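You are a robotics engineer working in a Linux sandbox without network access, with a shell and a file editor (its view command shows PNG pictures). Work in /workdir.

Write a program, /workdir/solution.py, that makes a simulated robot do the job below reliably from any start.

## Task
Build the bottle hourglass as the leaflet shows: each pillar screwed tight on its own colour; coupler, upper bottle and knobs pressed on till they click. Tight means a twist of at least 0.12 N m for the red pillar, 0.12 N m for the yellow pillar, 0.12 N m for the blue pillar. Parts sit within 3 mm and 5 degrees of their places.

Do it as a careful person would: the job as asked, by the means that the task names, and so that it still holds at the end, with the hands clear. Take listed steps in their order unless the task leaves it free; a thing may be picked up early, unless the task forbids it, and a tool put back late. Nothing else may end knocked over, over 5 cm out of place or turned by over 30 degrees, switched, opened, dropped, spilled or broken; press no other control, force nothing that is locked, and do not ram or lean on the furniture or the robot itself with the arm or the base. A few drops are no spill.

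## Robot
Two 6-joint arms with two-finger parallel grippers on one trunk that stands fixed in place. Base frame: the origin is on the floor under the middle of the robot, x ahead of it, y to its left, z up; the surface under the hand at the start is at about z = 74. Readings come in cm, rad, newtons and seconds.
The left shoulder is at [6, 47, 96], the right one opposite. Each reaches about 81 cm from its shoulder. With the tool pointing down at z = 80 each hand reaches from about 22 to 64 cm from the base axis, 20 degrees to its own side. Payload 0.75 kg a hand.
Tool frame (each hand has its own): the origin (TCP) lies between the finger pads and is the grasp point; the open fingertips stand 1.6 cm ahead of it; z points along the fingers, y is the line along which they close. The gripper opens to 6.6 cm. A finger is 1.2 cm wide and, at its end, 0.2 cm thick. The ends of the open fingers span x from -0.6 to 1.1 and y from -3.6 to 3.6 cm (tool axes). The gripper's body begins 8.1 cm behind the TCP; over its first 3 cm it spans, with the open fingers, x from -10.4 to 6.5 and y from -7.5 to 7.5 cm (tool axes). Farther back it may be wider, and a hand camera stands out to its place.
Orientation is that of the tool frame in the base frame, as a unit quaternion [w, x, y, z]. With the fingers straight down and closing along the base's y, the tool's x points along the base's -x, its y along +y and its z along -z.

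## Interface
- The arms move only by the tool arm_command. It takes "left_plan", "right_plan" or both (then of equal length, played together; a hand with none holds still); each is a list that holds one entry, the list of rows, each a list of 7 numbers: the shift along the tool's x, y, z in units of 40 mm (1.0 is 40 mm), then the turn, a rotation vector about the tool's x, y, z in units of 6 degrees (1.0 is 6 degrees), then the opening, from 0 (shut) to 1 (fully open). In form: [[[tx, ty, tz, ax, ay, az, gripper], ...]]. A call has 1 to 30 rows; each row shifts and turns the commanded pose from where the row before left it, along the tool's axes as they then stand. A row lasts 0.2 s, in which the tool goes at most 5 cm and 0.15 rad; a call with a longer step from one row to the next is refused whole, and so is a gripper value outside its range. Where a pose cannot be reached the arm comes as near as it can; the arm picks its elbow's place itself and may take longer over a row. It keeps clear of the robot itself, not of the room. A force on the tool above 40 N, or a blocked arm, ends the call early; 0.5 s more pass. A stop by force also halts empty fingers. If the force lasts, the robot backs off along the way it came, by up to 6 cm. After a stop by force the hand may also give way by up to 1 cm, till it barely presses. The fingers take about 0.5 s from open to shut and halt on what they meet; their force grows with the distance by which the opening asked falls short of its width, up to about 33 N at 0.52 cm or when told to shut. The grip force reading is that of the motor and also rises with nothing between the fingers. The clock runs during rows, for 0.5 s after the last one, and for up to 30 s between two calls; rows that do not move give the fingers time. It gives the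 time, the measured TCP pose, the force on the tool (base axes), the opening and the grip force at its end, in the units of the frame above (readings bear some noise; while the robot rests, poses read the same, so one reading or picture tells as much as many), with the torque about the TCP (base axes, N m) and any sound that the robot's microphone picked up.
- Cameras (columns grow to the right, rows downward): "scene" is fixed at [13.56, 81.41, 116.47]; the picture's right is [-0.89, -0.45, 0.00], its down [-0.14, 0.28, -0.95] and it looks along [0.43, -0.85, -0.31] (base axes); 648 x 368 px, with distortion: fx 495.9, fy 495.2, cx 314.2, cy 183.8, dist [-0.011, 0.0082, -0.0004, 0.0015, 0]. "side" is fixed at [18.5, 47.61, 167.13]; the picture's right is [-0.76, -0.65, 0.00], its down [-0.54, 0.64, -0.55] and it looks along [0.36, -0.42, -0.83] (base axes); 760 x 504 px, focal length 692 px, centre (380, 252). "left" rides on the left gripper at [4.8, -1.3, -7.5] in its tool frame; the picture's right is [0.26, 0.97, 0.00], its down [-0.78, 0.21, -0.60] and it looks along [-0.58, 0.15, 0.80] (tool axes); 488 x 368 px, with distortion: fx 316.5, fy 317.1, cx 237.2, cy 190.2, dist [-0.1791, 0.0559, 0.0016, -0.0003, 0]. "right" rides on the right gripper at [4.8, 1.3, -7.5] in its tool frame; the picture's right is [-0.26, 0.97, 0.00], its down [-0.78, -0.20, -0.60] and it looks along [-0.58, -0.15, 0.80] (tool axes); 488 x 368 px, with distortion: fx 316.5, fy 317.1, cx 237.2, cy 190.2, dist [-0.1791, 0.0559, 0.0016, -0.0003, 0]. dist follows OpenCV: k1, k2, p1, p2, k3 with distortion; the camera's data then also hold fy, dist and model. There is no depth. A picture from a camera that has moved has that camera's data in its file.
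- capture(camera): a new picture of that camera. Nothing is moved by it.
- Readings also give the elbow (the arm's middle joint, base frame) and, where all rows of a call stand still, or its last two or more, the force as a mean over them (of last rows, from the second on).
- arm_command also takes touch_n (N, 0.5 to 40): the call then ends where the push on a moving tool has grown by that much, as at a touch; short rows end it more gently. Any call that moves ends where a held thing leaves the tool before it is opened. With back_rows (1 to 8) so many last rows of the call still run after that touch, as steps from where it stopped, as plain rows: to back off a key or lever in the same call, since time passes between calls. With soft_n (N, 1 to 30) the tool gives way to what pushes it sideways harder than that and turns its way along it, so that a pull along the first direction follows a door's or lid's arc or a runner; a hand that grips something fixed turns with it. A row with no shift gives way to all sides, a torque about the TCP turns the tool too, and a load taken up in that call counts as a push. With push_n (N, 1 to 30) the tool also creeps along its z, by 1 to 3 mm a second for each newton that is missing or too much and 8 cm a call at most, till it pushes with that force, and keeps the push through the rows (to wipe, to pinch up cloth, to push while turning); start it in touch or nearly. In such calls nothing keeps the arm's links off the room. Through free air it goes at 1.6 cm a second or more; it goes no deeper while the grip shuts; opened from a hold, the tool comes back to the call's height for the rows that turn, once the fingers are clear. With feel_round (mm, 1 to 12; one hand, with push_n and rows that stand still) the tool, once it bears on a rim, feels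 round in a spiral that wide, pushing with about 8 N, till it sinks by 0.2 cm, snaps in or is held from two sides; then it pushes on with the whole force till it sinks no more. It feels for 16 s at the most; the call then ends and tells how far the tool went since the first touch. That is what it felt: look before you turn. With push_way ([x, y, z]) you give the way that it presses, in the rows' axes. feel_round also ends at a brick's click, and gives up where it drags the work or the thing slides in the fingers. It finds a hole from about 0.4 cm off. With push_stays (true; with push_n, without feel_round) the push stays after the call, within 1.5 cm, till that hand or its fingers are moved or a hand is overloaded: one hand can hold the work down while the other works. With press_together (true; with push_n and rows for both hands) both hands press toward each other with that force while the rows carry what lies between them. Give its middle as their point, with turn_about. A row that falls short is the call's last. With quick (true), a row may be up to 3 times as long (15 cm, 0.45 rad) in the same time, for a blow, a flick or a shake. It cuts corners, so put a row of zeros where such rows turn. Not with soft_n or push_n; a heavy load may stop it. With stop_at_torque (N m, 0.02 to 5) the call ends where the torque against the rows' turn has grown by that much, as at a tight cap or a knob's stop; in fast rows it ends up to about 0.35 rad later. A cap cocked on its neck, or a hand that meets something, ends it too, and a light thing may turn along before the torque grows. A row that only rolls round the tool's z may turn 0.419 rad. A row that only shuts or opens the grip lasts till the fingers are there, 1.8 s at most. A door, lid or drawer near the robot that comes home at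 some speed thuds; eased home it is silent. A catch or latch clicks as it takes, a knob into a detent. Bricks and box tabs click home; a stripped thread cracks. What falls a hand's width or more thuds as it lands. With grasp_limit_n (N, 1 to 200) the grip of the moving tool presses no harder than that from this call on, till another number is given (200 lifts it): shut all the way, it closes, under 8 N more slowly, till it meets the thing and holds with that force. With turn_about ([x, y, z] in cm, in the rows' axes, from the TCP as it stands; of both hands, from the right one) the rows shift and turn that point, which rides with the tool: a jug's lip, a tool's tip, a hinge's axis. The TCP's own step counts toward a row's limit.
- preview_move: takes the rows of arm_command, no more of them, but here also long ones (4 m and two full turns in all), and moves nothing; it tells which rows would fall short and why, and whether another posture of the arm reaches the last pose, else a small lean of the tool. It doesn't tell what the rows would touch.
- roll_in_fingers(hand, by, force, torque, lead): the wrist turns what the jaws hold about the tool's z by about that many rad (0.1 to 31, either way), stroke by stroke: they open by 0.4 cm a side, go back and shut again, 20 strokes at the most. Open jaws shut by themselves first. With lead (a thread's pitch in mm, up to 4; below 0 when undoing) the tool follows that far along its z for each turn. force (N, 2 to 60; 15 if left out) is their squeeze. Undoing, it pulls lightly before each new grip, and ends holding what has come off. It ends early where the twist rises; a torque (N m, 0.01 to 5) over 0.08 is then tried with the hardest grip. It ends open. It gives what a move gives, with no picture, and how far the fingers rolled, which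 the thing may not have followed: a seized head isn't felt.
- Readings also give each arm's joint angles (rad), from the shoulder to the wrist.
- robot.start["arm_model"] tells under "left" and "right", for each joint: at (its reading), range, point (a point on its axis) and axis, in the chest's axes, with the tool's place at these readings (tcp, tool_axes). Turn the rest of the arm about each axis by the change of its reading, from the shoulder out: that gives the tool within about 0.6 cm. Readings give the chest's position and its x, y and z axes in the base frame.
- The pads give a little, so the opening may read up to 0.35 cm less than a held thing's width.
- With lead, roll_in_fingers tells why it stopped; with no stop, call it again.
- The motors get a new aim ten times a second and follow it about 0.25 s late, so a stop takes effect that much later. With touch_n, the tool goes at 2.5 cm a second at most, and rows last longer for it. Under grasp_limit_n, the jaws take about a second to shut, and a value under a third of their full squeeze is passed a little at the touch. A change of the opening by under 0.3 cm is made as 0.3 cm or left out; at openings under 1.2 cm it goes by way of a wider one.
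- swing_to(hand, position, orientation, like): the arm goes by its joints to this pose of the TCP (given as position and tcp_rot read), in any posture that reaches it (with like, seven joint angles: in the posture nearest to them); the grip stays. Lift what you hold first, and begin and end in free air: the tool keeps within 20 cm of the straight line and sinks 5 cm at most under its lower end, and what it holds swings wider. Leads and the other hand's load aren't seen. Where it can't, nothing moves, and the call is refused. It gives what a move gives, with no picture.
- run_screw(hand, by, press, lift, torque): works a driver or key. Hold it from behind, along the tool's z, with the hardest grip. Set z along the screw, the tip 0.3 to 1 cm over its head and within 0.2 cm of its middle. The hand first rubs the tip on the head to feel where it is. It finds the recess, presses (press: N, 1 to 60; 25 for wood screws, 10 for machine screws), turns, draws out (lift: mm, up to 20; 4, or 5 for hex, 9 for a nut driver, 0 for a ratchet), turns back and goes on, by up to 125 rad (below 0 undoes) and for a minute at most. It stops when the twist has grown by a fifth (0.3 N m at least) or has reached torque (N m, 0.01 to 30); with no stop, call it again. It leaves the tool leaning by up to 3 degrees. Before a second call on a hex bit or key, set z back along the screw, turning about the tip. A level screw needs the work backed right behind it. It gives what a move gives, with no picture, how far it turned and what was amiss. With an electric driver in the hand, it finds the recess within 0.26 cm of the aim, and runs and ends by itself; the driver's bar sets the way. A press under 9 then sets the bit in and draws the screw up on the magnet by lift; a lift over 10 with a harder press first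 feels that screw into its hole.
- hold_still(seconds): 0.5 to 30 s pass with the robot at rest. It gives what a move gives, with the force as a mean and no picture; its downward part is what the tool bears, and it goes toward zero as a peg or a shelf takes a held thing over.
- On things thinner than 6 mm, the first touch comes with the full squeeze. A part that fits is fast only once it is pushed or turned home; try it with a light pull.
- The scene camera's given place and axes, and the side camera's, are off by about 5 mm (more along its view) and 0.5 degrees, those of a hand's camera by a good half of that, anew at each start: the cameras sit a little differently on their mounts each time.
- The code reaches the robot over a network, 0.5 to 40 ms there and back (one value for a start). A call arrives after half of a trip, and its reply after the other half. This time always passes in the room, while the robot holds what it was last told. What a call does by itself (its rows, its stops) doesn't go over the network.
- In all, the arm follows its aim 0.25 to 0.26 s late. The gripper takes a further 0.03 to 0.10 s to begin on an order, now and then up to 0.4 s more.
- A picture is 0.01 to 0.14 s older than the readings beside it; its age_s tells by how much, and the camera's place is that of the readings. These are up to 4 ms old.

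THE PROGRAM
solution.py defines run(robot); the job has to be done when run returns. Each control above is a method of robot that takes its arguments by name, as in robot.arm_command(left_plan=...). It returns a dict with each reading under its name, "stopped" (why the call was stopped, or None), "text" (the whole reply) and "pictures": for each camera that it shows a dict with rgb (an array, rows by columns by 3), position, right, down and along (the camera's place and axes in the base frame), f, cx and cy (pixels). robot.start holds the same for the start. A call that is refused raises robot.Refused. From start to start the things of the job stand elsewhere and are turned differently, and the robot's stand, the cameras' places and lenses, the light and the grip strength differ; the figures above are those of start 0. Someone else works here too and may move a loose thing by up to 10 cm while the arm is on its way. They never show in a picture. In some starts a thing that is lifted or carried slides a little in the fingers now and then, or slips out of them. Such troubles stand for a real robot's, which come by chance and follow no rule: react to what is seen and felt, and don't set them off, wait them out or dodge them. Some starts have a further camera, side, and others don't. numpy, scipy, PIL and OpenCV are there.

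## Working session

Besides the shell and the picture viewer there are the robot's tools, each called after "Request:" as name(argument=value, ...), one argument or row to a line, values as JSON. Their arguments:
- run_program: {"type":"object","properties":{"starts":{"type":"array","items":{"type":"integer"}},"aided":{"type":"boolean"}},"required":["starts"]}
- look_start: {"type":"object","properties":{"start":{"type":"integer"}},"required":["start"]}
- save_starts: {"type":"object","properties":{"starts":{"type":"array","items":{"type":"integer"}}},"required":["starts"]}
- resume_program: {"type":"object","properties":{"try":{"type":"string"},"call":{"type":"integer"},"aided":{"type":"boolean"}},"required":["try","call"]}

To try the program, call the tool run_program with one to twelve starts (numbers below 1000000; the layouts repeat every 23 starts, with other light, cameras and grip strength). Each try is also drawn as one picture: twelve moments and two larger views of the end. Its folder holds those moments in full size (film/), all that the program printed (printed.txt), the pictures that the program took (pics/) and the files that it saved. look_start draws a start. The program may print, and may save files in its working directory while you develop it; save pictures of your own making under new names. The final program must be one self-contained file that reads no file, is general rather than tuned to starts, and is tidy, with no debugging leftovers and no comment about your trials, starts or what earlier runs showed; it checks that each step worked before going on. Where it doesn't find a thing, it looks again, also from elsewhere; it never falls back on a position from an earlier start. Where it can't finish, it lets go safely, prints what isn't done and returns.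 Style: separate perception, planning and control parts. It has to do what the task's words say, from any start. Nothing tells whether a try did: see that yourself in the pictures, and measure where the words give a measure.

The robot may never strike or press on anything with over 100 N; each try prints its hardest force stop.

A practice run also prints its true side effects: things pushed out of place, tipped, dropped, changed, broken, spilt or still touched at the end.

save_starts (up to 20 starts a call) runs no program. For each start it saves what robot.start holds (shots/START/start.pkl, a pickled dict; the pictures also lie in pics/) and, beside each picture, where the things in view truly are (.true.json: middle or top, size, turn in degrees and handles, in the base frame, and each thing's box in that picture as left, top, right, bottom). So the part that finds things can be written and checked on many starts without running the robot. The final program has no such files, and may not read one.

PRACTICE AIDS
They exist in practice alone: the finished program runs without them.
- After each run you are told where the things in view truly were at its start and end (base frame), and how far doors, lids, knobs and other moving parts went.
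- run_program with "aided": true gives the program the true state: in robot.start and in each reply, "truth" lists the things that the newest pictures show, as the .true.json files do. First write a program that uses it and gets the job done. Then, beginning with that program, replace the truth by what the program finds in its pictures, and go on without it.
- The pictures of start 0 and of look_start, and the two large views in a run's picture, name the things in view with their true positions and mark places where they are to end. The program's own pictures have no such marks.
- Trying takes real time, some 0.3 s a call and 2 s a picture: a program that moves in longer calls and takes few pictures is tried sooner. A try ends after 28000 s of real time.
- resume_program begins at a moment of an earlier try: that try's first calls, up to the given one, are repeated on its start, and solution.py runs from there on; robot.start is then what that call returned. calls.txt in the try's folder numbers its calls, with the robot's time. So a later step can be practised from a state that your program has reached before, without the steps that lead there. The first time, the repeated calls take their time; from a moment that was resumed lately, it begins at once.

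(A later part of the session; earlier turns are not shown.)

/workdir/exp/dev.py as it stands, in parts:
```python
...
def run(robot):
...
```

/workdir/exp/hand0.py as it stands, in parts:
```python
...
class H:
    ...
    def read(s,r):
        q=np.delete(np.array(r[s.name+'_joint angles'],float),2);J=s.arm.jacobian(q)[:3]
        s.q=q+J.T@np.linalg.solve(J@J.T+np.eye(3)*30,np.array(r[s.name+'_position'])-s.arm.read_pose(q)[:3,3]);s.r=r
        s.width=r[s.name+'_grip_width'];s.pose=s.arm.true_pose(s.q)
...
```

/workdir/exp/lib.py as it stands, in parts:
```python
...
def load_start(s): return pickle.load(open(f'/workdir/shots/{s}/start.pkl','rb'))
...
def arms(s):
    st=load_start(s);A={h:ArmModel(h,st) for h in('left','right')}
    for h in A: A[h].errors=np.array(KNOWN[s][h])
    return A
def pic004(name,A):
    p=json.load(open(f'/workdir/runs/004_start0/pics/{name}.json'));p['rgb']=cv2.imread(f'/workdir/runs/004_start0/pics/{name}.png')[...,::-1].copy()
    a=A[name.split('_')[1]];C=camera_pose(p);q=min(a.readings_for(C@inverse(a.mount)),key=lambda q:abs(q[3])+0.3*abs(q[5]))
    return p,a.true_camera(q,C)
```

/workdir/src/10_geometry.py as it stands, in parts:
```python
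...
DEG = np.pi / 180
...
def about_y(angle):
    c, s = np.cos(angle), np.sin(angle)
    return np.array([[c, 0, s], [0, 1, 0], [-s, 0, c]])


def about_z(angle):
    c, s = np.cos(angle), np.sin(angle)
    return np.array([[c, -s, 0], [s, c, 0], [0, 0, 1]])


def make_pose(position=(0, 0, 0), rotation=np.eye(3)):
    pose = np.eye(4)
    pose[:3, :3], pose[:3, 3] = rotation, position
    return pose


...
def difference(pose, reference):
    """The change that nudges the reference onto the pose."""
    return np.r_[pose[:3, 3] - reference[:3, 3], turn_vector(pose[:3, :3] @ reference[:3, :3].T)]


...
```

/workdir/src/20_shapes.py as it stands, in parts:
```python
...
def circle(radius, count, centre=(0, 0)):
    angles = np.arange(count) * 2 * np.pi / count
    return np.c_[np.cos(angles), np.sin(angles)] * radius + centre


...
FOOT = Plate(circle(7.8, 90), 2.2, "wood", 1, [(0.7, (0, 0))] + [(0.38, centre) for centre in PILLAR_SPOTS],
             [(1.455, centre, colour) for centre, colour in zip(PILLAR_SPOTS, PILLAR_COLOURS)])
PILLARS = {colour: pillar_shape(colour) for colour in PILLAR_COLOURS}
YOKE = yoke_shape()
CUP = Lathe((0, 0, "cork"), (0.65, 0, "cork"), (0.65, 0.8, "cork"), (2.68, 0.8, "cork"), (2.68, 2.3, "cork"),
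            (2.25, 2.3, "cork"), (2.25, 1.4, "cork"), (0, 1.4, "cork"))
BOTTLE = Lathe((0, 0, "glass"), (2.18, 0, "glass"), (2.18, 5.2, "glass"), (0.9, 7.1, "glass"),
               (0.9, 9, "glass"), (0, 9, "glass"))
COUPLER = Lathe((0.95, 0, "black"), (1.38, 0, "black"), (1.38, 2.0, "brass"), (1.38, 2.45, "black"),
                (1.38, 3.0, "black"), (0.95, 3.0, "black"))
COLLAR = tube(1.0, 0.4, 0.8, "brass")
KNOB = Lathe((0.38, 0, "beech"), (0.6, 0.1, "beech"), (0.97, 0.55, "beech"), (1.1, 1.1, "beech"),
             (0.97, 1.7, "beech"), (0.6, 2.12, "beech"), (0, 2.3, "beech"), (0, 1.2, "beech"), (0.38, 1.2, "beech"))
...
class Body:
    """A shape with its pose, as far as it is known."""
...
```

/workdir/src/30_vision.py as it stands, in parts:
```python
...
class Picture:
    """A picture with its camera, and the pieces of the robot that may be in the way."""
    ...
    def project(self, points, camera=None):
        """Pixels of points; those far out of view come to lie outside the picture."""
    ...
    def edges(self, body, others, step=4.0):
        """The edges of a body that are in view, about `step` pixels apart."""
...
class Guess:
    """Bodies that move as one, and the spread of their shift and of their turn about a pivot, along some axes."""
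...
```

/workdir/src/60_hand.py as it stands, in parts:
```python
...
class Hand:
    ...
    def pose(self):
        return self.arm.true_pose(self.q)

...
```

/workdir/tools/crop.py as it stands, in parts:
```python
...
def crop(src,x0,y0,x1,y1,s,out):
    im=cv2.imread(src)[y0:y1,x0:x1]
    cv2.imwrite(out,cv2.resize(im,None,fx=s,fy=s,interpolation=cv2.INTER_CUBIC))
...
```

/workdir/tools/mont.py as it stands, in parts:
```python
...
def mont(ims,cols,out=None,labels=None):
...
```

```bash
cd /workdir && cat exp/lib.py exp/dev.py exp/errs.py exp/e15.py mk.sh; cat exp/cal3.py; cat exp/a17.py; cat exp/a14.py
```

```text
import glob,pickle,sys,json,os,time
for _f in sorted(glob.glob('/workdir/src/[0-8]*.py')): exec(compile(open(_f).read(),_f,'exec'))
np.set_printoptions(precision=2,suppress=True,linewidth=200)
sys.path.insert(0,'/workdir/tools'); from mont import mont
def load_start(s): return pickle.load(open(f'/workdir/shots/{s}/start.pkl','rb'))
def proj(pic,Pc):
    x=Pc[...,0]/Pc[...,2];y=Pc[...,1]/Pc[...,2];k1,k2,p1,p2,_=pic.get('dist',np.zeros(5));r=x*x+y*y;f=1+k1*r+k2*r*r
    return np.stack([pic['f']*(x*f+2*p1*x*y+p2*(r+2*x*x))+pic['cx'],pic.get('fy',pic['f'])*(y*f+p1*(r+2*y*y)+2*p2*x*y)+pic['cy']],-1)
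def plane(pic,C,o,ex,ey,xr,yr,ppc,step=1,gamma=0.65):
    xs=np.arange(xr[0],xr[1],1/ppc);ys=np.arange(yr[1],yr[0],-1/ppc);P=o+xs[None,:,None]*ex+ys[:,None,None]*ey
    Pc=transform(inverse(C),P);uv=proj(pic,Pc).astype(np.float32);uv[(np.hypot(Pc[...,0],Pc[...,1])>1.3*Pc[...,2])]=-9
    im=cv2.remap(np.ascontiguousarray(pic['rgb'][...,::-1]),uv[...,0],uv[...,1],cv2.INTER_CUBIC);im=(255*(im/255.)**gamma).astype(np.uint8);ov=im.copy()
    for x in np.arange(np.ceil(xr[0]/step)*step,xr[1],step):
        u=int(round((x-xr[0])*ppc));cv2.line(ov,(u,0),(u,2000),(255,255,0),1);cv2.putText(im,'%g'%x,(u+2,12),0,0.35,(0,0,255),1)
    for y in np.arange(np.ceil(yr[0]/step)*step,yr[1],step):
        u=int(round((yr[1]-y)*ppc));cv2.line(ov,(0,u),(2000,u),(255,255,0),1);cv2.putText(im,'%g'%y,(2,u-2),0,0.35,(0,0,255),1)
    return cv2.addWeighted(im,0.75,ov,0.25,0)
exec(open('/workdir/exp/errs.py').read())
def arms(s):
    st=load_start(s);A={h:ArmModel(h,st) for h in('left','right')}
    for h in A: A[h].errors=np.array(KNOWN[s][h])
    return A
def pic004(name,A):
    p=json.load(open(f'/workdir/runs/004_start0/pics/{name}.json'));p['rgb']=cv2.imread(f'/workdir/runs/004_start0/pics/{name}.png')[...,::-1].copy()
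    a=A[name.split('_')[1]];C=camera_pose(p);q=min(a.readings_for(C@inverse(a.mount)),key=lambda q:abs(q[3])+0.3*abs(q[5]))
    return p,a.true_camera(q,C)


import pickle,builtins
np.set_printoptions(precision=2,suppress=True,linewidth=200)
LOG=[]
_call=Hand.call
def _logged(self,control,**a):
    try: _call(self,control,**a)
    finally: LOG.append(dict(kind=getattr(control,'__name__','call'),h=self.name,q=self.q,qc=self.aim,pose=self.pose,r={k:v for k,v in self.reply.items() if k not in('pictures','truth')}))
Hand.call=_logged
def lean(h,p,pitch,daz=0,roll=0):
    p=np.array(p,float);return make_pose(p,leaning(heading(p-h.arm.shoulder)+daz*DEG,pitch*DEG)@about_z(roll*DEG))
def lookpose(h,eye,target):
    z=unit(np.array(target,float)-eye);d=unit(UP-z*(UP@z));return make_pose(eye,np.c_[np.cross(d,z),d,z])@inverse(h.arm.true_mount())
def sw(h,T): h.swing(min(h.arm.postures(T),key=lambda q:abs(q[3])+0.3*abs(q[5])))
def snap(h,tag='',other=None):
    r=h.robot.capture(camera=h.name);p=r['pictures'][h.name]
    LOG.append(dict(kind='pic',h=h.name,q=h.q,pose=h.pose,tag=tag,pic=p,cam=h.arm.true_camera(h.q,camera_pose(p)),truth=r.get('truth'),other=other and other.pose,width=h.width,other_width=other and other.width));return r.get('truth',[])
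def tr(truth,name,near=None):
    c=[t for t in truth if name in t['name']]
    if near is not None: c.sort(key=lambda t:np.linalg.norm(np.array(t['centre'])-near))
    return c and (np.array(c[0]['centre']),c[0]['tilt'],c[0]['yaw'])
def run(robot):
    start=robot.start if robot.start['t']==0 else pickle.load(open('/workdir/shots/%d/start.pkl'%START,'rb'))
    hs=[Hand(robot,n,start) for n in('left','right')]
    for h in hs:
        h.arm.errors=np.array(KNOWN[START][h.name]);h.take_readings(robot.start);h.goal=h.q;h.aim=h.play.aim_for(h.q,h.way)
        if robot.start['t']>0 and robot.start[h.name+'_gripper_force']>10: h.opening=0
    try: job(robot,*hs)
    finally: pickle.dump(LOG,open('log.pkl','wb'))

def aims_from(run,robot,*hands):
    G=[e for e in pickle.load(open('/workdir/runs/%s/log.pkl'%run,'rb')) if 'qc' in e and e['r']['t']<=robot.start['t']+0.01]
    for h in hands:
        g=[e for e in G if e['h']==h.name]
        if g: h.aim=g[-1]['qc']
KNOWN={0: {'left': [-0.00817, -0.00195, -0.00516, 0.00066, 0.04341, 0.02632, 0.34892, -0.16102, -0.16637, -0.00254, 0.00442, 0.00051, -0.05231, 0.04922, 0.03586, 0.00103, -0.00163, -0.00146], 'right': [-0.00503, 0.0068, -0.00202, 0.04599, -0.04358, -0.00396, -0.46072, -0.64133, 0.02764, 0.00602, -0.00366, -0.00031, 0.04631, -0.04737, 0.29474, 6e-05, 0.00073, 0.00069]}, 1: {'left': [-0.01099, 0.00127, -8e-05, 0.04131, 0.00153, -0.0558, 0.06456, 0.34014, -0.17015, -0.00639, -0.00082, 0.00068, 0.21975, -0.25075, -0.43868, -0.00196, 0.00258, 0.00215], 'right': [-0.01449, -0.00452, 0.00015, 0.03629, 0.04264, -0.02237, 0.54745, -0.05992, 0.00688, 0.00181, 0.00534, -0.00088, 0.19883, -0.1499, -0.27792, 0.0026, 0.00409, 0.00235]}, 23: {'left': [-0.00842, 0.00048, -0.00622, 0.00092, 0.04301, 0.02787, 0.31947, -0.14854, -0.09394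, -0.00435, 0.00478, 0.00052, 0.14139, 0.01148, 0.26574, -0.0011, 0.00083, -8e-05], 'right': [-0.00612, 0.00716, -0.00202, 0.04614, -0.04364, 0.0006, -0.48297, -0.62317, 0.07604, 0.00597, -0.003, -0.00038, 0.09338, -0.2262, -0.19356, -0.00571, -0.00278, -0.00194]}}
START=0
def roll(h,q6,step=0.4,**o):
    n=int(abs(q6-h.aim[5])/step)+1
    h.play_aims([np.r_[h.aim[:5],a] for a in np.linspace(h.aim[5],q6,n+1)[1:]],**o)
def job(robot,L,R):
    aims_from('017_start0',robot,L);aims_from('021_start0',robot,R);L.opening=3.4;R.opening=0;L.aim[5]=L.q[5]
    def rep(tag):
        t=robot.capture(camera='side')['truth'];y,f=tr(t,'yellow'),tr(t,'foot')
        print(tag,'q6 %.2f lag %.0f tq %.2f'%(L.q[5],1000*(L.q[5]-L.aim[5]),L.reply['left_wrist_torque'][2]),L.width,y and f and (y[2]-f[2]-177+180)%360-180,L.reply['stopped'],L.reply['text'].split('chest axes')[1].split(']]')[1][:200])
    for tq in (0.05,0.1,0.14,0.18,0.22,0.28,0.35):
        L.grip(0,grasp_limit_n=200)
        try: roll(L,L.aim[5]-(2.4 if tq==0.05 else 0.9),0.1,stop_at_torque=tq)
        except Setback: pass
        rep(tq)
        if L.reply['stopped']: L.aim[5]=L.q[5]
        L.grip(3.2);roll(L,1.5)
    L.grip(0)
    for k in range(8): roll(L,L.aim[5]+0.06,0.11);rep('undo')
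#!/bin/bash
cat "$@" > /workdir/solution.py
exec(open('exp/lib.py').read())
D,g=pickle.load(open('exp/cal.pkl','rb'));D=[e for e in D if e['n']>130]
out={}
for s in (0,1,23):
    st=load_start(s);A={h:ArmModel(h,st) for h in('left','right')};E=[e for e in D if e['s']==s]
    for e in E:
        h=e['h'];e['q']=np.delete(np.array(e['r'][h+'_joint angles']),2)
    e=E[5];h=e['h']
    print(A[h].read_pose(e['q'])[:3,3],e['r'][h+'_position'],e['r'][h+'_tcp_rot'],e['r'][h+'_joint angles'],e['pic']['position'],e['pic']['right'],A[h].upper,A[h].fore,A[h].hand,A[h].crank)
    def f(x,raw=False):
        F=make_pose(E[0]['foot']+[x[0],x[1],0],about_z(x[2]+np.radians(E[0]['yaw']+90)));o=[]
        for e in E:
            W=A[e['h']].true_camera(e['q'],camera_pose(e['pic']),x[3:].reshape(2,18)[int(e['h']=='right')])@e['T']
            o.append(difference(W,F)*[1,1,1,25,25,25])
        o=np.array(o)
        return o if raw else np.r_[o.ravel()/0.05,x[:2]/0.04,x[2]/0.006,x[3:]/np.tile(ArmModel.ERROR_SPREAD,2)]
    r=least_squares(f,np.zeros(39),loss='soft_l1',f_scale=3);o=f(r.x,True);print(s,len(E),o.std(0),r.x[:3])
    out[s]=dict(left=r.x[3:21].round(5).tolist(),right=r.x[21:].round(5).tolist())
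    for h in out[s]: v=np.array(out[s][h]);print(h,np.degrees(v[:6]),v[6:9],np.degrees(v[9:12]),v[12:15],np.degrees(v[15:]))
open('exp/errs.py','w').write('KNOWN='+repr(out)+'\n')
exec(open('/workdir/exp/lib.py').read())
A=arms(0);UN=[Body('u',box((18,100),(-80,80),(0,99)),np.eye(4))]
def best(a,t,sw,el,roll):
    sp=Space(a,ROOM+UN)
    for d in range(24,56,2):
        for q in view_postures(a,np.array(t,float),d,sw*DEG,el*DEG,roll*DEG):
            if sp.gaps([q],Load(6.6))[0]>2.5: return d,q
for h in A:
    a=A[h]
    for t in ([50,-4,76],[57,-11*a.side,76],[42,0,76]):
        for v in ((0,55,0),(30,50,40),(-30,50,-40),(0,40,0),(0,70,0),(0,65,90),(0,65,-90),(20,70,150),(35,45,-30),(-35,45,30)):
            r=best(a,t,*v);print(h,t,v,r)
        if h=='right': break
exec(open('/workdir/exp/lib.py').read())
A=arms(0)
def struct(c,yaw):
    F=make_pose([*c,74],about_z(yaw*DEG));return F,[Body('foot',FOOT,F)]+[Body(n,PILLARS[n],F@make_pose([*s,1.35])) for n,s in zip(PILLAR_COLOURS,PILLAR_SPOTS)]
def show(tag,sp,shape,pose,G,lift,ways,op=None):
    o=[]
    for g in G:
        t=time.time();s=best_stance(sp,shape,pose,g,lift,op or g.opening,ways)
        o.append('   --   ' if s is None else '%5.2f/%.2f'%(s.merit,sp.gaps([s.q],Load(op or g.opening))[0]))
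    print(tag,*o,'%.2fs'%(time.time()-t))
for yaw in range(0,120,20):
    F,B=struct((30,1),yaw);ways=[F[:3,:3]@level((60+120*k)*DEG) for k in range(3)];B=B+ROOM;print('yaw',yaw)
    sp=Space(A['right'],B);cup=F@make_pose([0,0,1.4])
    show(' cup   ',sp,CUP,cup,[g for y in(2.38,-2.38) for g in grips([0.15,y,2.55],(29,31,33),0.5,1.3,0.6)],1.3,ways)
    B.append(Body('cup',CUP,cup));sp=Space(A['right'],B);bot=F@make_pose([0,0,2.8])
    show(' sand  ',sp,BOTTLE,bot,grips([0,0,8.1],(10,20,30,40,50),1.6,2.4,0.3),1.6,ways)
    B.append(Body('b',BOTTLE,bot));sp=Space(A['right'],B);cp=F@make_pose([0,0,10.3])
    show(' coupl ',sp,COUPLER,cp,grips([0,0,1.7],(10,20,30,40),2.6,3.2,0.7),2.2,ways)
    B.append(Body('c',COUPLER,cp));sp=Space(A['right'],B);cp=F@make_pose([0,0,11.8])
    show(' empty ',sp,BOTTLE.flipped(),cp,grips([0,0,8.0],(40,50,60,70,80),4.2,4.9,0.6),2.2,ways)
```

```bash
cd /workdir && ls shots/0 shots/0/pics start0/pics; python3 -c "
import json
print(json.dumps(json.load(open('shots/0/pics/000_side.true.json')))[:5000])"; cat tools/show.py tools/mont.py tools/crop.py; cat exp/cal.py | head -60
```

```text
shots/0:
pics
start.pkl

shots/0/pics:
000_left.json
000_left.png
000_left.true.json
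000_right.json
000_right.png
000_right.true.json
000_scene.json
000_scene.png
000_scene.true.json
000_side.json
000_side.png
000_side.true.json

start0/pics:
000_left.json
000_left.png
000_right.json
000_right.png
000_scene.json
000_scene.png
000_side.json
000_side.png
{"time_s": 0.0, "things": [{"name": "hourglass foot", "centre": [48.5, -2.0, 75.1], "size": [15.4, 15.6, 2.2], "yaw": -175.0, "tilt": 0, "foot_top_z": [74.0, 76.2], "box": [386, 233, 477, 320]}, {"name": "brass collar", "centre": [55.7, 34.2, 75.0], "size": [2.0, 2.0, 0.8], "yaw": -33.0, "tilt": 0, "foot_top_z": [74.6, 75.4], "box": [226, 411, 241, 427]}, {"name": "brass collar", "centre": [52.1, 29.6, 75.0], "size": [2.0, 2.0, 0.8], "yaw": 156.0, "tilt": 0, "foot_top_z": [74.6, 75.4], "box": [268, 403, 283, 419]}, {"name": "brass collar", "centre": [59.3, 28.3, 75.0], "size": [2.0, 2.0, 0.8], "yaw": 40.0, "tilt": 0, "foot_top_z": [74.6, 75.4], "box": [239, 366, 254, 381]}, {"name": "three-armed yoke", "centre": [51.6, 18.5, 76.0], "size": [12.4, 10.9, 1.0], "yaw": 90.0, "tilt": 0, "foot_top_z": [75.5, 76.5], "box": [278, 306, 363, 381]}, {"name": "cork cup", "centre": [56.2, -39.0, 75.7], "size": [5.4, 5.4, 2.3], "yaw": 158.0, "tilt": 0, "foot_top_z": [74.6, 76.9], "box": [512, 104, 544, 131]}, {"name": "cork cup", "centre": [44.2, -34.7, 75.7], "size": [5.4, 5.4, 2.3], "yaw": -88.0, "tilt": 180, "foot_top_z": [74.6, 76.9], "box": [555, 153, 588, 182]}, {"name": "sand-filled mini bottle", "centre": [58.0, -21.0, 79.1], "size": [4.4, 4.4, 9.0], "yaw": -74.0, "tilt": 0, "foot_top_z": [74.6, 83.6], "box": [447, 137, 475, 186]}, {"name": "red pillar", "centre": [65.0, 24.0, 86.0], "size": [2.2, 2.2, 22.7], "yaw": -90.0, "tilt": 0, "foot_top_z": [74.7, 97.4], "box": [207, 242, 244, 327]}, {"name": "ball knob",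 "centre": [60.5, 20.6, 75.7], "size": [2.2, 2.1, 2.3], "yaw": -84.0, "tilt": 0, "foot_top_z": [74.6, 76.9], "box": [271, 322, 286, 337]}, {"name": "yellow pillar", "centre": [65.0, 16.0, 86.0], "size": [2.2, 2.2, 22.7], "yaw": -90.0, "tilt": 0, "foot_top_z": [74.7, 97.4], "box": [254, 203, 283, 291]}, {"name": "ball knob", "centre": [39.0, 24.1, 75.1], "size": [2.2, 2.1, 2.3], "yaw": 58.0, "tilt": 0, "foot_top_z": [74.0, 76.3], "box": [365, 432, 381, 450]}, {"name": "blue pillar", "centre": [65.0, 32.0, 86.0], "size": [2.2, 2.2, 22.7], "yaw": -90.0, "tilt": 0, "foot_top_z": [74.7, 97.4], "box": [156, 285, 203, 366]}, {"name": "ball knob", "centre": [64.8, 38.4, 75.1], "size": [2.2, 2.1, 2.3], "yaw": -118.0, "tilt": 0, "foot_top_z": [74.0, 76.3], "box": [157, 392, 174, 409]}, {"name": "neck coupler", "centre": [64.7, -35.6, 76.1], "size": [2.8, 2.8, 3.0], "yaw": -172.0, "tilt": 0, "foot_top_z": [74.6, 77.6]}, {"name": "empty mini bottle", "centre": [60.6, -29.7, 79.1], "size": [4.4, 4.4, 9.0], "yaw": -83.0, "tilt": 0, "foot_top_z": [74.6, 83.6], "box": [467, 97, 496, 145]}]}
import sys,pickle,cv2,numpy as np
sys.path.insert(0,'/workdir/tools');from mont import mont
LOG=pickle.load(open(f'/workdir/runs/{sys.argv[1]}/log.pkl','rb'))
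P=[e for e in LOG if e['kind']=='pic']
idx=[int(a) for a in sys.argv[4:]] or range(len(P));s=float(sys.argv[3])
ims=[]
for i in idx:
    e=P[i];im=e['pic']['rgb'][...,::-1]
    if e['pic']['down'][2]>0: im=im[::-1,::-1]
    ims.append(cv2.resize(np.ascontiguousarray(im),None,fx=s,fy=s,interpolation=cv2.INTER_AREA if s<1 else cv2.INTER_CUBIC))
mont(ims,int(sys.argv[2]),'/workdir/v/a.png',[f"{i} {P[i]['h']} {P[i].get('tag','')}" for i in idx])
import sys,cv2,numpy as np
def mont(ims,cols,out=None,labels=None):
    h=max(i.shape[0] for i in ims); w=max(i.shape[1] for i in ims)
    rows=(len(ims)+cols-1)//cols
    M=np.zeros((rows*h,cols*w,3),np.uint8)
    for k,i in enumerate(ims):
        r,c=divmod(k,cols); M[r*h:r*h+i.shape[0],c*w:c*w+i.shape[1]]=i
        if labels: cv2.putText(M,str(labels[k]),(c*w+3,r*h+14),0,0.5,(0,255,255),1)
    if out: cv2.imwrite(out,M)
    return M
if __name__=='__main__':
    out,cols,s=sys.argv[1],int(sys.argv[2]),float(sys.argv[3]); fs=sys.argv[4:]
    mont([cv2.resize(cv2.imread(f),None,fx=s,fy=s,interpolation=cv2.INTER_AREA if s<1 else cv2.INTER_CUBIC) for f in fs],cols,out,[f.split('/')[-1][:-4] if 'shots' not in f else f.split('/')[1] for f in fs])
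import sys,cv2
def crop(src,x0,y0,x1,y1,s,out):
    im=cv2.imread(src)[y0:y1,x0:x1]
    cv2.imwrite(out,cv2.resize(im,None,fx=s,fy=s,interpolation=cv2.INTER_CUBIC))
if __name__=='__main__':
    a=sys.argv
    crop(a[1],*map(int,a[2:6]),float(a[6]),a[7])
exec(open('exp/base.py').read())
from scipy.optimize import least_squares
from scipy.ndimage import map_coordinates
import sys; sys.path.insert(0,'tools'); from mont import mont
def T4(R,p): T=np.eye(4);T[:3,:3]=R;T[:3,3]=p;return T
def camT(pic):
    M=np.c_[pic['right'],pic['down'],pic['along']];u,_,vt=np.linalg.svd(M);return T4(u@vt,pic['position'])
def proj(pic,Pc):
    x=Pc[...,0]/Pc[...,2];y=Pc[...,1]/Pc[...,2];k1,k2,p1,p2,_=pic.get('dist',np.zeros(5));r=x*x+y*y;f=1+k1*r+k2*r*r
    return np.stack([pic['f']*(x*f+2*p1*x*y+p2*(r+2*x*x))+pic['cx'],pic.get('fy',pic['f'])*(y*f+p1*(r+2*y*y)+2*p2*x*y)+pic['cy']],-1)
def ap(T,P): return P@T[:3,:3].T+T[:3,3]
def dT(x): return T4(rv(x[3:6]),x[:3])
inv=np.linalg.inv
def rings(pic):
    hsv=cv2.cvtColor(cv2.GaussianBlur(pic['rgb'],(0,0),1),cv2.COLOR_RGB2HSV).astype(int);H,S,V=hsv[...,0],hsv[...,1],hsv[...,2]
    out={}
    for n,m in dict(red=((H<5)|(H>170))&(S>100)&(V>110),yellow=(H>19)&(H<35)&(S>110)&(V>140),blue=(H>105)&(H<135)&(S>70)).items():
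        cs,_=cv2.findContours(m.astype(np.uint8),cv2.RETR_EXTERNAL,cv2.CHAIN_APPROX_NONE);o=[]
        for c in cs:
            if len(c)<25: continue
            e=cv2.fitEllipse(c);a=cv2.contourArea(c)
            if abs(a/(np.pi*e[1][0]*e[1][1]/4+1e-9)-1)<0.04: o.append(np.array(e[0]))
        out[n]=o
    return out
G0=dict(R=5.6,ring=1.45,brass=0.55,hole=0.38,mid=0.7,rim=7.79)
def circles(g):
    cs=[(0,0,g['mid']),(0,0,g['rim'])]
    for k in range(3):
        a=k*2*np.pi/3
        cs+=[(g['R']*np.cos(a),g['R']*np.sin(a),g[n]) for n in('ring','hole')]
    return cs
def samples(g,n=(20,90,36,14,36,14,36,14)):
    P=[];Tn=[]
    for (x,y,r),m in zip(circles(g),n):
        a=np.arange(m)*2*np.pi/m;P.append(np.c_[x+r*np.cos(a),y+r*np.sin(a),0*a]);Tn.append(np.c_[-np.sin(a),np.cos(a),0*a])
    return np.vstack(P),np.vstack(Tn)
def measure(pic,img,Tcb,P,Tn,w):
    uv=proj(pic,ap(Tcb,P));t=proj(pic,ap(Tcb,P+0.01*Tn))-uv;t/=np.linalg.norm(t,axis=1)[:,None];n=np.c_[t[:,1],-t[:,0]]
    o=np.arange(-w-1,w+1.01,0.5);pts=(uv[:,None]+o[None,:,None]*n[:,None]).astype(np.float32)
    pr=cv2.remap(img,pts[...,0],pts[...,1],cv2.INTER_CUBIC);g=np.linalg.norm(pr[:,2:]-pr[:,:-2],axis=2);o=o[1:-1]
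    k=(g*np.exp(-(o/w)**2))[:,1:-1].argmax(1)+1;i=np.arange(len(k));a,b,c=g[i,k-1],g[i,k],g[i,k+1]
    off=o[k]+0.25*(a-c)/np.minimum(a-2*b+c,-1e-6)
    dark=(pr.max(2).min(1)<55)&(np.hypot(P[:,0],P[:,1])>7.5)
    ok=(b>=a)&(b>=c)&(b>5)&(uv[:,0]>5)&(uv[:,0]<482)&(uv[:,1]>5)&(uv[:,1]<362)&~dark
    return uv+off[:,None]*n,n,ok
def fitfoot(pic,Tcb,g):
    img=cv2.GaussianBlur(pic['rgb'].astype(np.float32),(0,0),0.7);P,Tn=samples(g)
    for w in (5,4,3,2,2):
        m,n,ok=measure(pic,img,Tcb,P,Tn,w)
        f=lambda x:((proj(pic,ap(Tcb@dT(x),P[ok]))-m[ok])*n[ok]).sum(1)
        s=least_squares(f,np.zeros(6),loss='cauchy',f_scale=w/5);Tcb=Tcb@dT(s.x)
    return Tcb,(m,n,ok),s.fun
def init(pic,foot,order):
    import itertools
    rs=rings(pic);Tc=camT(pic);best=None
    K=np.array([[pic['f'],0,pic['cx']],[0,pic['fy'],pic['cy']],[0,0,1]])
    P=np.array([[5.6*np.cos(k*2*np.pi/3),5.6*np.sin(k*2*np.pi/3),0] for k in range(3)])
    for uv in itertools.product(*[rs[n] for n in order]):
        n,rr,tt=cv2.solveP3P(P,np.array(uv),K,pic['dist'],cv2.SOLVEPNP_AP3P)
        for r,t in zip(rr,tt):
```

View /workdir/start0/pics/000_side.png

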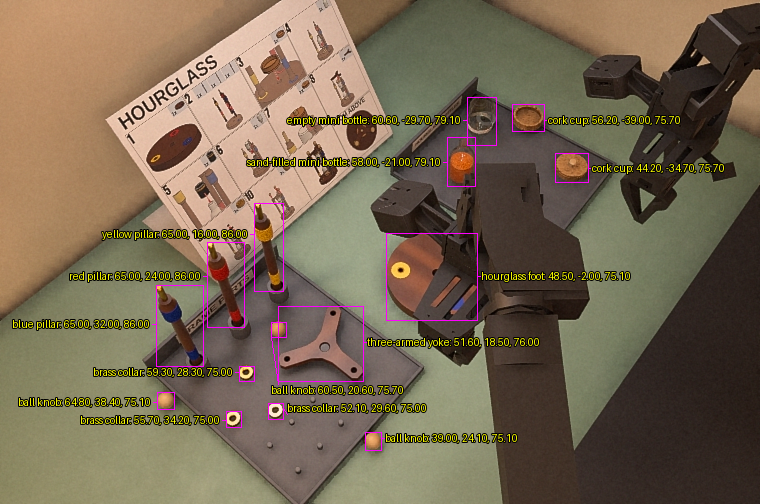

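```bash
cd /workdir && cat >> exp/lib.py <<'EOF'
def draw(P,bodies,scale=2,others=None,flip=True,crop=None,step=4.0,gamma=0.8):
    im=cv2.resize((255*(np.clip(P.raw,0,255)/255.)**gamma).astype(np.uint8)[...,::-1],None,fx=scale,fy=scale,interpolation=cv2.INTER_CUBIC)
    for b in bodies:
        e=P.edges(b,bodies if others is None else others,step)
        for u in P.project(e.points): cv2.circle(im,tuple(np.round(((u+0.5)*scale-0.5)*8).astype(int).tolist()),6,(0,255,0),-1,cv2.LINE_AA,3)
    if crop is not None:
        c=np.round(P.project(crop[0])*scale).astype(int);h=int(crop[1]*scale*P.focal[0]/np.linalg.norm(crop[0]-P.camera[:3,3]))
        im=cv2.getRectSubPix(im,(2*h,2*h),tuple(c.astype(float)))
        if len(crop)>2: im=cv2.resize(im,(crop[2],crop[2]),interpolation=cv2.INTER_AREA)
    return np.ascontiguousarray(im[::-1,::-1]) if flip and P.camera[2,1]>0 else im
def mkpic(data,cam,rb=()):
    P=Picture(data,cam,list(rb));P.raw=data['rgb'];return P
def log(run): return pickle.load(open(f'/workdir/runs/{run}/log.pkl','rb'))
EOF
cat > exp/b1.py <<'EOF'
exec(open('/workdir/exp/lib.py').read())
A=arms(0);ims=[]
T={t['name']+str(i):t for i,t in enumerate(json.load(open('shots/0/pics/000_side.true.json'))['things'])}
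def body(n,shape,c,flip=False,yaw=0):
    R=about_z(yaw*DEG)@(about_y(np.pi) if flip else np.eye(3));return Body(n,shape,make_pose(np.array(c)-R[:,2]*shape.height/2,R))
B=dict(sand=body('sand',BOTTLE,(58,-21,79.1)),empty=body('e',BOTTLE,(60.6,-29.7,79.1),True),coupler=body('c',COUPLER,(64.7,-35.6,76.1)),cup=body('cup',CUP,(56.2,-39,75.75)),cup2=body('cup',CUP,(44.2,-34.7,75.75),True),
 foot=body('f',FOOT,(48.5,-2,75.1),yaw=-85),red=body('r',PILLARS['red'],(65,24,86.05)),collar=body('co',COLLAR,(52.1,29.6,75)),yoke=body('y',YOKE,(52.9,18.5,76),yaw=180),knob=body('k',KNOB,(60.5,20.6,75.75)))
for n,f in (('sand','010_right'),('empty','012_right'),('coupler','014_right'),('cup','017_right'),('cup2','019_right'),('foot','021_right'),('red','027_left'),('collar','032_left'),('yoke','034_left'),('knob','036_left')):
    d,C=pic004(f,A);P=mkpic(d,C);b=B[n];p0=b.pose.copy();t=time.time()
    g=Guess([b],np.array([.5,.5,.05,.01,.01,.03]));Fit([P],[g],list(B.values())).run()
    print(n,difference(b.pose,p0),len(g.support),g.support.mean().round(2),'%.2fs'%(time.time()-t))
    ims.append(draw(P,[b],4,list(B.values()),crop=(b.middle,0.7*max(b.shape.height,2*b.shape.radius),380)))
mont(ims,4,'v/a.png')
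EOF
python3 exp/b1.py
```

```text
sand [ 0.12  0.21  0.02 -0.01  0.    0.  ] 151 0.71 0.04s
empty [-0.06  0.29  0.    0.    0.02 -0.  ] 176 0.7 0.05s
coupler [ 0.04  0.15 -0.01 -0.    0.01 -0.  ] 189 0.57 0.06s
cup [ 0.12  0.14 -0.02  0.   -0.01  0.  ] 257 0.68 0.08s
cup2 [ 0.21 -0.03 -0.04 -0.   -0.01 -0.  ] 200 0.76 0.05s
foot [-0.02  0.08 -0.   -0.    0.    0.01] 338 0.95 0.07s
red [-0.19  0.33 -0.01 -0.    0.   -0.  ] 174 0.37 0.06s
collar [-0.05  0.02 -0.07  0.01  0.01 -0.  ] 97 0.74 0.03s
yoke [ 0.03  0.12 -0.    0.    0.    0.01] 266 0.98 0.07s
knob [ 0.23  0.5   0.    0.    0.   -0.  ] 16 1.0 0.03s
```

View /workdir/v/a.png

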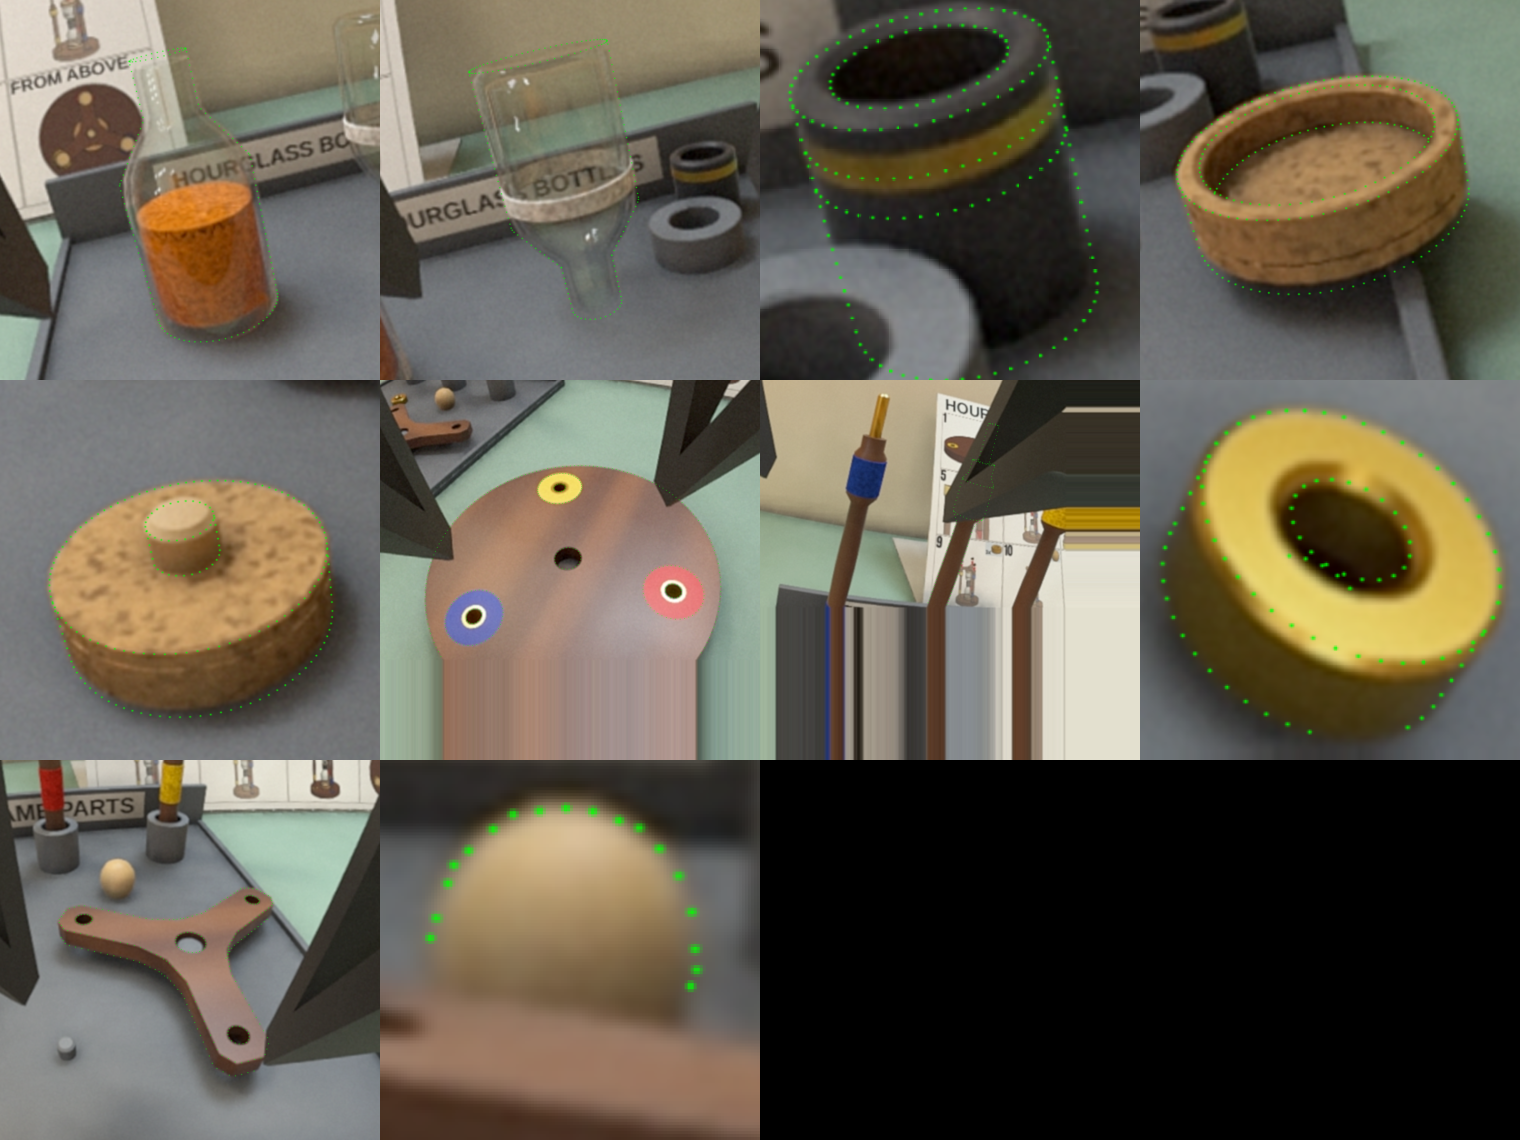

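```bash
cd /workdir && df -h . | tail -1; ls runs/016_start0 runs/016_start0/pics | head -30; head -5 runs/016_start0/calls.txt; python3 - <<'EOF'
exec(open('/workdir/exp/lib.py').read())
L=log('023_start0');print(L[0]['r']['text']);print(L[0]['r'].keys())
for s in range(23):
    st=load_start(s);print(s,st['left_position'],st['right_position'],st['chest position'],list(st['pictures']))
EOF
```

```text
/dev/vda        252G  2.0G   80G   3% /
runs/016_start0:
calls.txt
film
film.png
log.pkl
pics
printed.txt
solution.py

runs/016_start0/pics:
151_right.json
151_right.png
163_left.json
163_left.png
164_right.json
164_right.png
167_right.json
167_right.png
170_right.json
170_right.png
173_right.json
173_right.png
176_right.json
176_right.png
1 1.8 s swing_to
2 3.3 s arm_command
3 6.0 s swing_to
4 6.7 s arm_command
5 7.3 s arm_command
t: 171.6
left_position: [36.51, 3.18, 92.9]
left_tcp_rot: [0.001, 0.793, -0.609, 0.022]
left_wrist_force: [5.7, -8.1, 4.5]
left_mean force: [4.56, -5.76, 3.5]
left_wrist_torque: [0.21, 0.09, 0.05]
left_grip_width: 2.02
left_gripper_force: 32.8
left_joint angles: [0.967, 0.644, 0.0, 1.047, -0.01, 1.408, 2.798]
left_elbow: [18.9, 28.32, 116.4]
right_position: [32.48, -5.09, 77.2]
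right_tcp_rot: [0.388, -0.45, 0.775, 0.214]
right_wrist_force: [-1.9, -1.1, 13.9]
right_mean force: [-2.04, -2.04, 14.27]
right_wrist_torque: [0.16, -0.14, 0.01]
right_grip_width: 0.0
right_gripper_force: 23.3
right_joint angles: [0.997, 0.618, 0.0, 2.131, -0.049, -0.525, 0.0]
right_elbow: [18.1, -28.31, 117.01]
left joints allow a turn about the tool's z of: [5.76, -0.175]
chest position: [0.01, 0.01, 96.0]
chest axes: [[1.0, 0.0, 0.0002], [0.0, 1.0, -0.0001], [-0.0002, 0.0001, 1.0]]
dict_keys(['stopped', 'text', 't', 'left_position', 'left_tcp_rot', 'left_wrist_force', 'left_mean force', 'left_wrist_torque', 'left_grip_width', 'left_gripper_force', 'left_joint angles', 'left_elbow', 'right_position', 'right_tcp_rot', 'right_wrist_force', 'right_mean force', 'right_wrist_torque', 'right_grip_width', 'right_gripper_force', 'right_joint angles', 'right_elbow', "left joints allow a turn about the tool's z of", 'chest position', 'chest axes'])
0 [31.19, 16.72, 106.84] [27.02, -10.28, 106.43] [0.03, 0.0, 96.0] ['scene', 'right', 'left', 'side']
1 [31.89, 72.52, 105.51] [26.47, -11.69, 107.55] [0.0, -0.0, 95.99] ['scene', 'right', 'left', 'side']
2 [33.82, 10.23, 99.62] [31.6, -15.69, 103.03] [-0.03, -0.0, 95.99] ['scene', 'right', 'left', 'side']
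3 [37.93, 17.39, 99.68] [34.01, -9.34, 102.29] [-0.0, 0.0, 96.0] ['scene', 'right', 'left', 'side']
4 [33.45, 11.42, 99.63] [36.53, -20.12, 99.73] [0.01, 0.0, 96.0] ['scene', 'right', 'left', 'side']
5 [31.55, 15.98, 104.66] [33.95, -9.2, 99.59] [-0.0, -0.02, 96.0] ['scene', 'right', 'left', 'side']
6 [31.65, 72.6, 102.86] [33.86, -9.63, 99.63] [0.0, -0.02, 95.98] ['scene', 'right', 'left', 'side']
7 [33.35, 11.81, 99.68] [30.72, -17.49, 106.32] [0.01, -0.0, 95.99] ['scene', 'right', 'left', 'side']
8 [33.42, 70.86, 106.3] [26.57, -11.41, 107.74] [-0.01, -0.01, 96.0] ['scene', 'right', 'left', 'side']
9 [31.15, 16.84, 107.88] [27.13, -9.96, 106.82] [-0.02, -0.01, 95.99] ['scene', 'right', 'left', 'side']
10 [33.12, 12.48, 103.7] [37.55, -18.15, 99.7] [-0.02, -0.0, 96.01] ['scene', 'right', 'left', 'side']
11 [30.65, 73.48, 98.94] [26.98, -10.38, 107.36] [-0.0, 0.01, 96.0] ['scene', 'right', 'left', 'side']
12 [35.01, 22.85, 104.94] [34.39, -7.36, 99.56] [0.01, 0.02, 96.0] ['scene', 'right', 'left', 'side']
13 [32.33, 14.4, 104.1] [37.9, -17.45, 99.71] [-0.01, 0.0, 95.99] ['scene', 'right', 'left', 'side']
14 [29.93, 19.06, 110.54] [32.84, -12.96, 105.27] [0.02, -0.01, 95.99] ['scene', 'right', 'left', 'side']
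15 [32.44, 14.12, 103.25] [33.12, -12.22, 99.66] [0.01, -0.02, 96.0] ['scene', 'right', 'left', 'side']
16 [31.63, 15.85, 108.4] [27.52, -8.74, 107.32] [0.0, 0.0, 96.01] ['scene', 'right', 'left', 'side']
17 [31.16, 73.08, 102.22] [32.46, -13.86, 99.69] [-0.0, 0.01, 95.99] ['scene', 'right', 'left', 'side']
18 [39.22, 26.23, 105.72] [34.19, -8.46, 101.86] [-0.01, -0.0, 96.0] ['scene', 'right', 'left', 'side']
19 [33.96, 9.65, 102.37] [37.41, -18.41, 99.72] [0.0, -0.01, 96.0] ['scene', 'right', 'left', 'side']
20 [37.7, 17.91, 99.71] [33.6, -10.59, 99.62] [0.02, 0.01, 96.02] ['scene', 'right', 'left', 'side']
21 [31.06, 17.12, 111.13] [33.76, -10.2, 104.04] [-0.01, -0.0, 95.99] ['scene', 'right', 'left', 'side']
22 [33.05, 12.53, 99.69] [33.11, -12.04, 99.65] [-0.0, -0.01, 96.0] ['scene', 'right', 'left', 'side']
```

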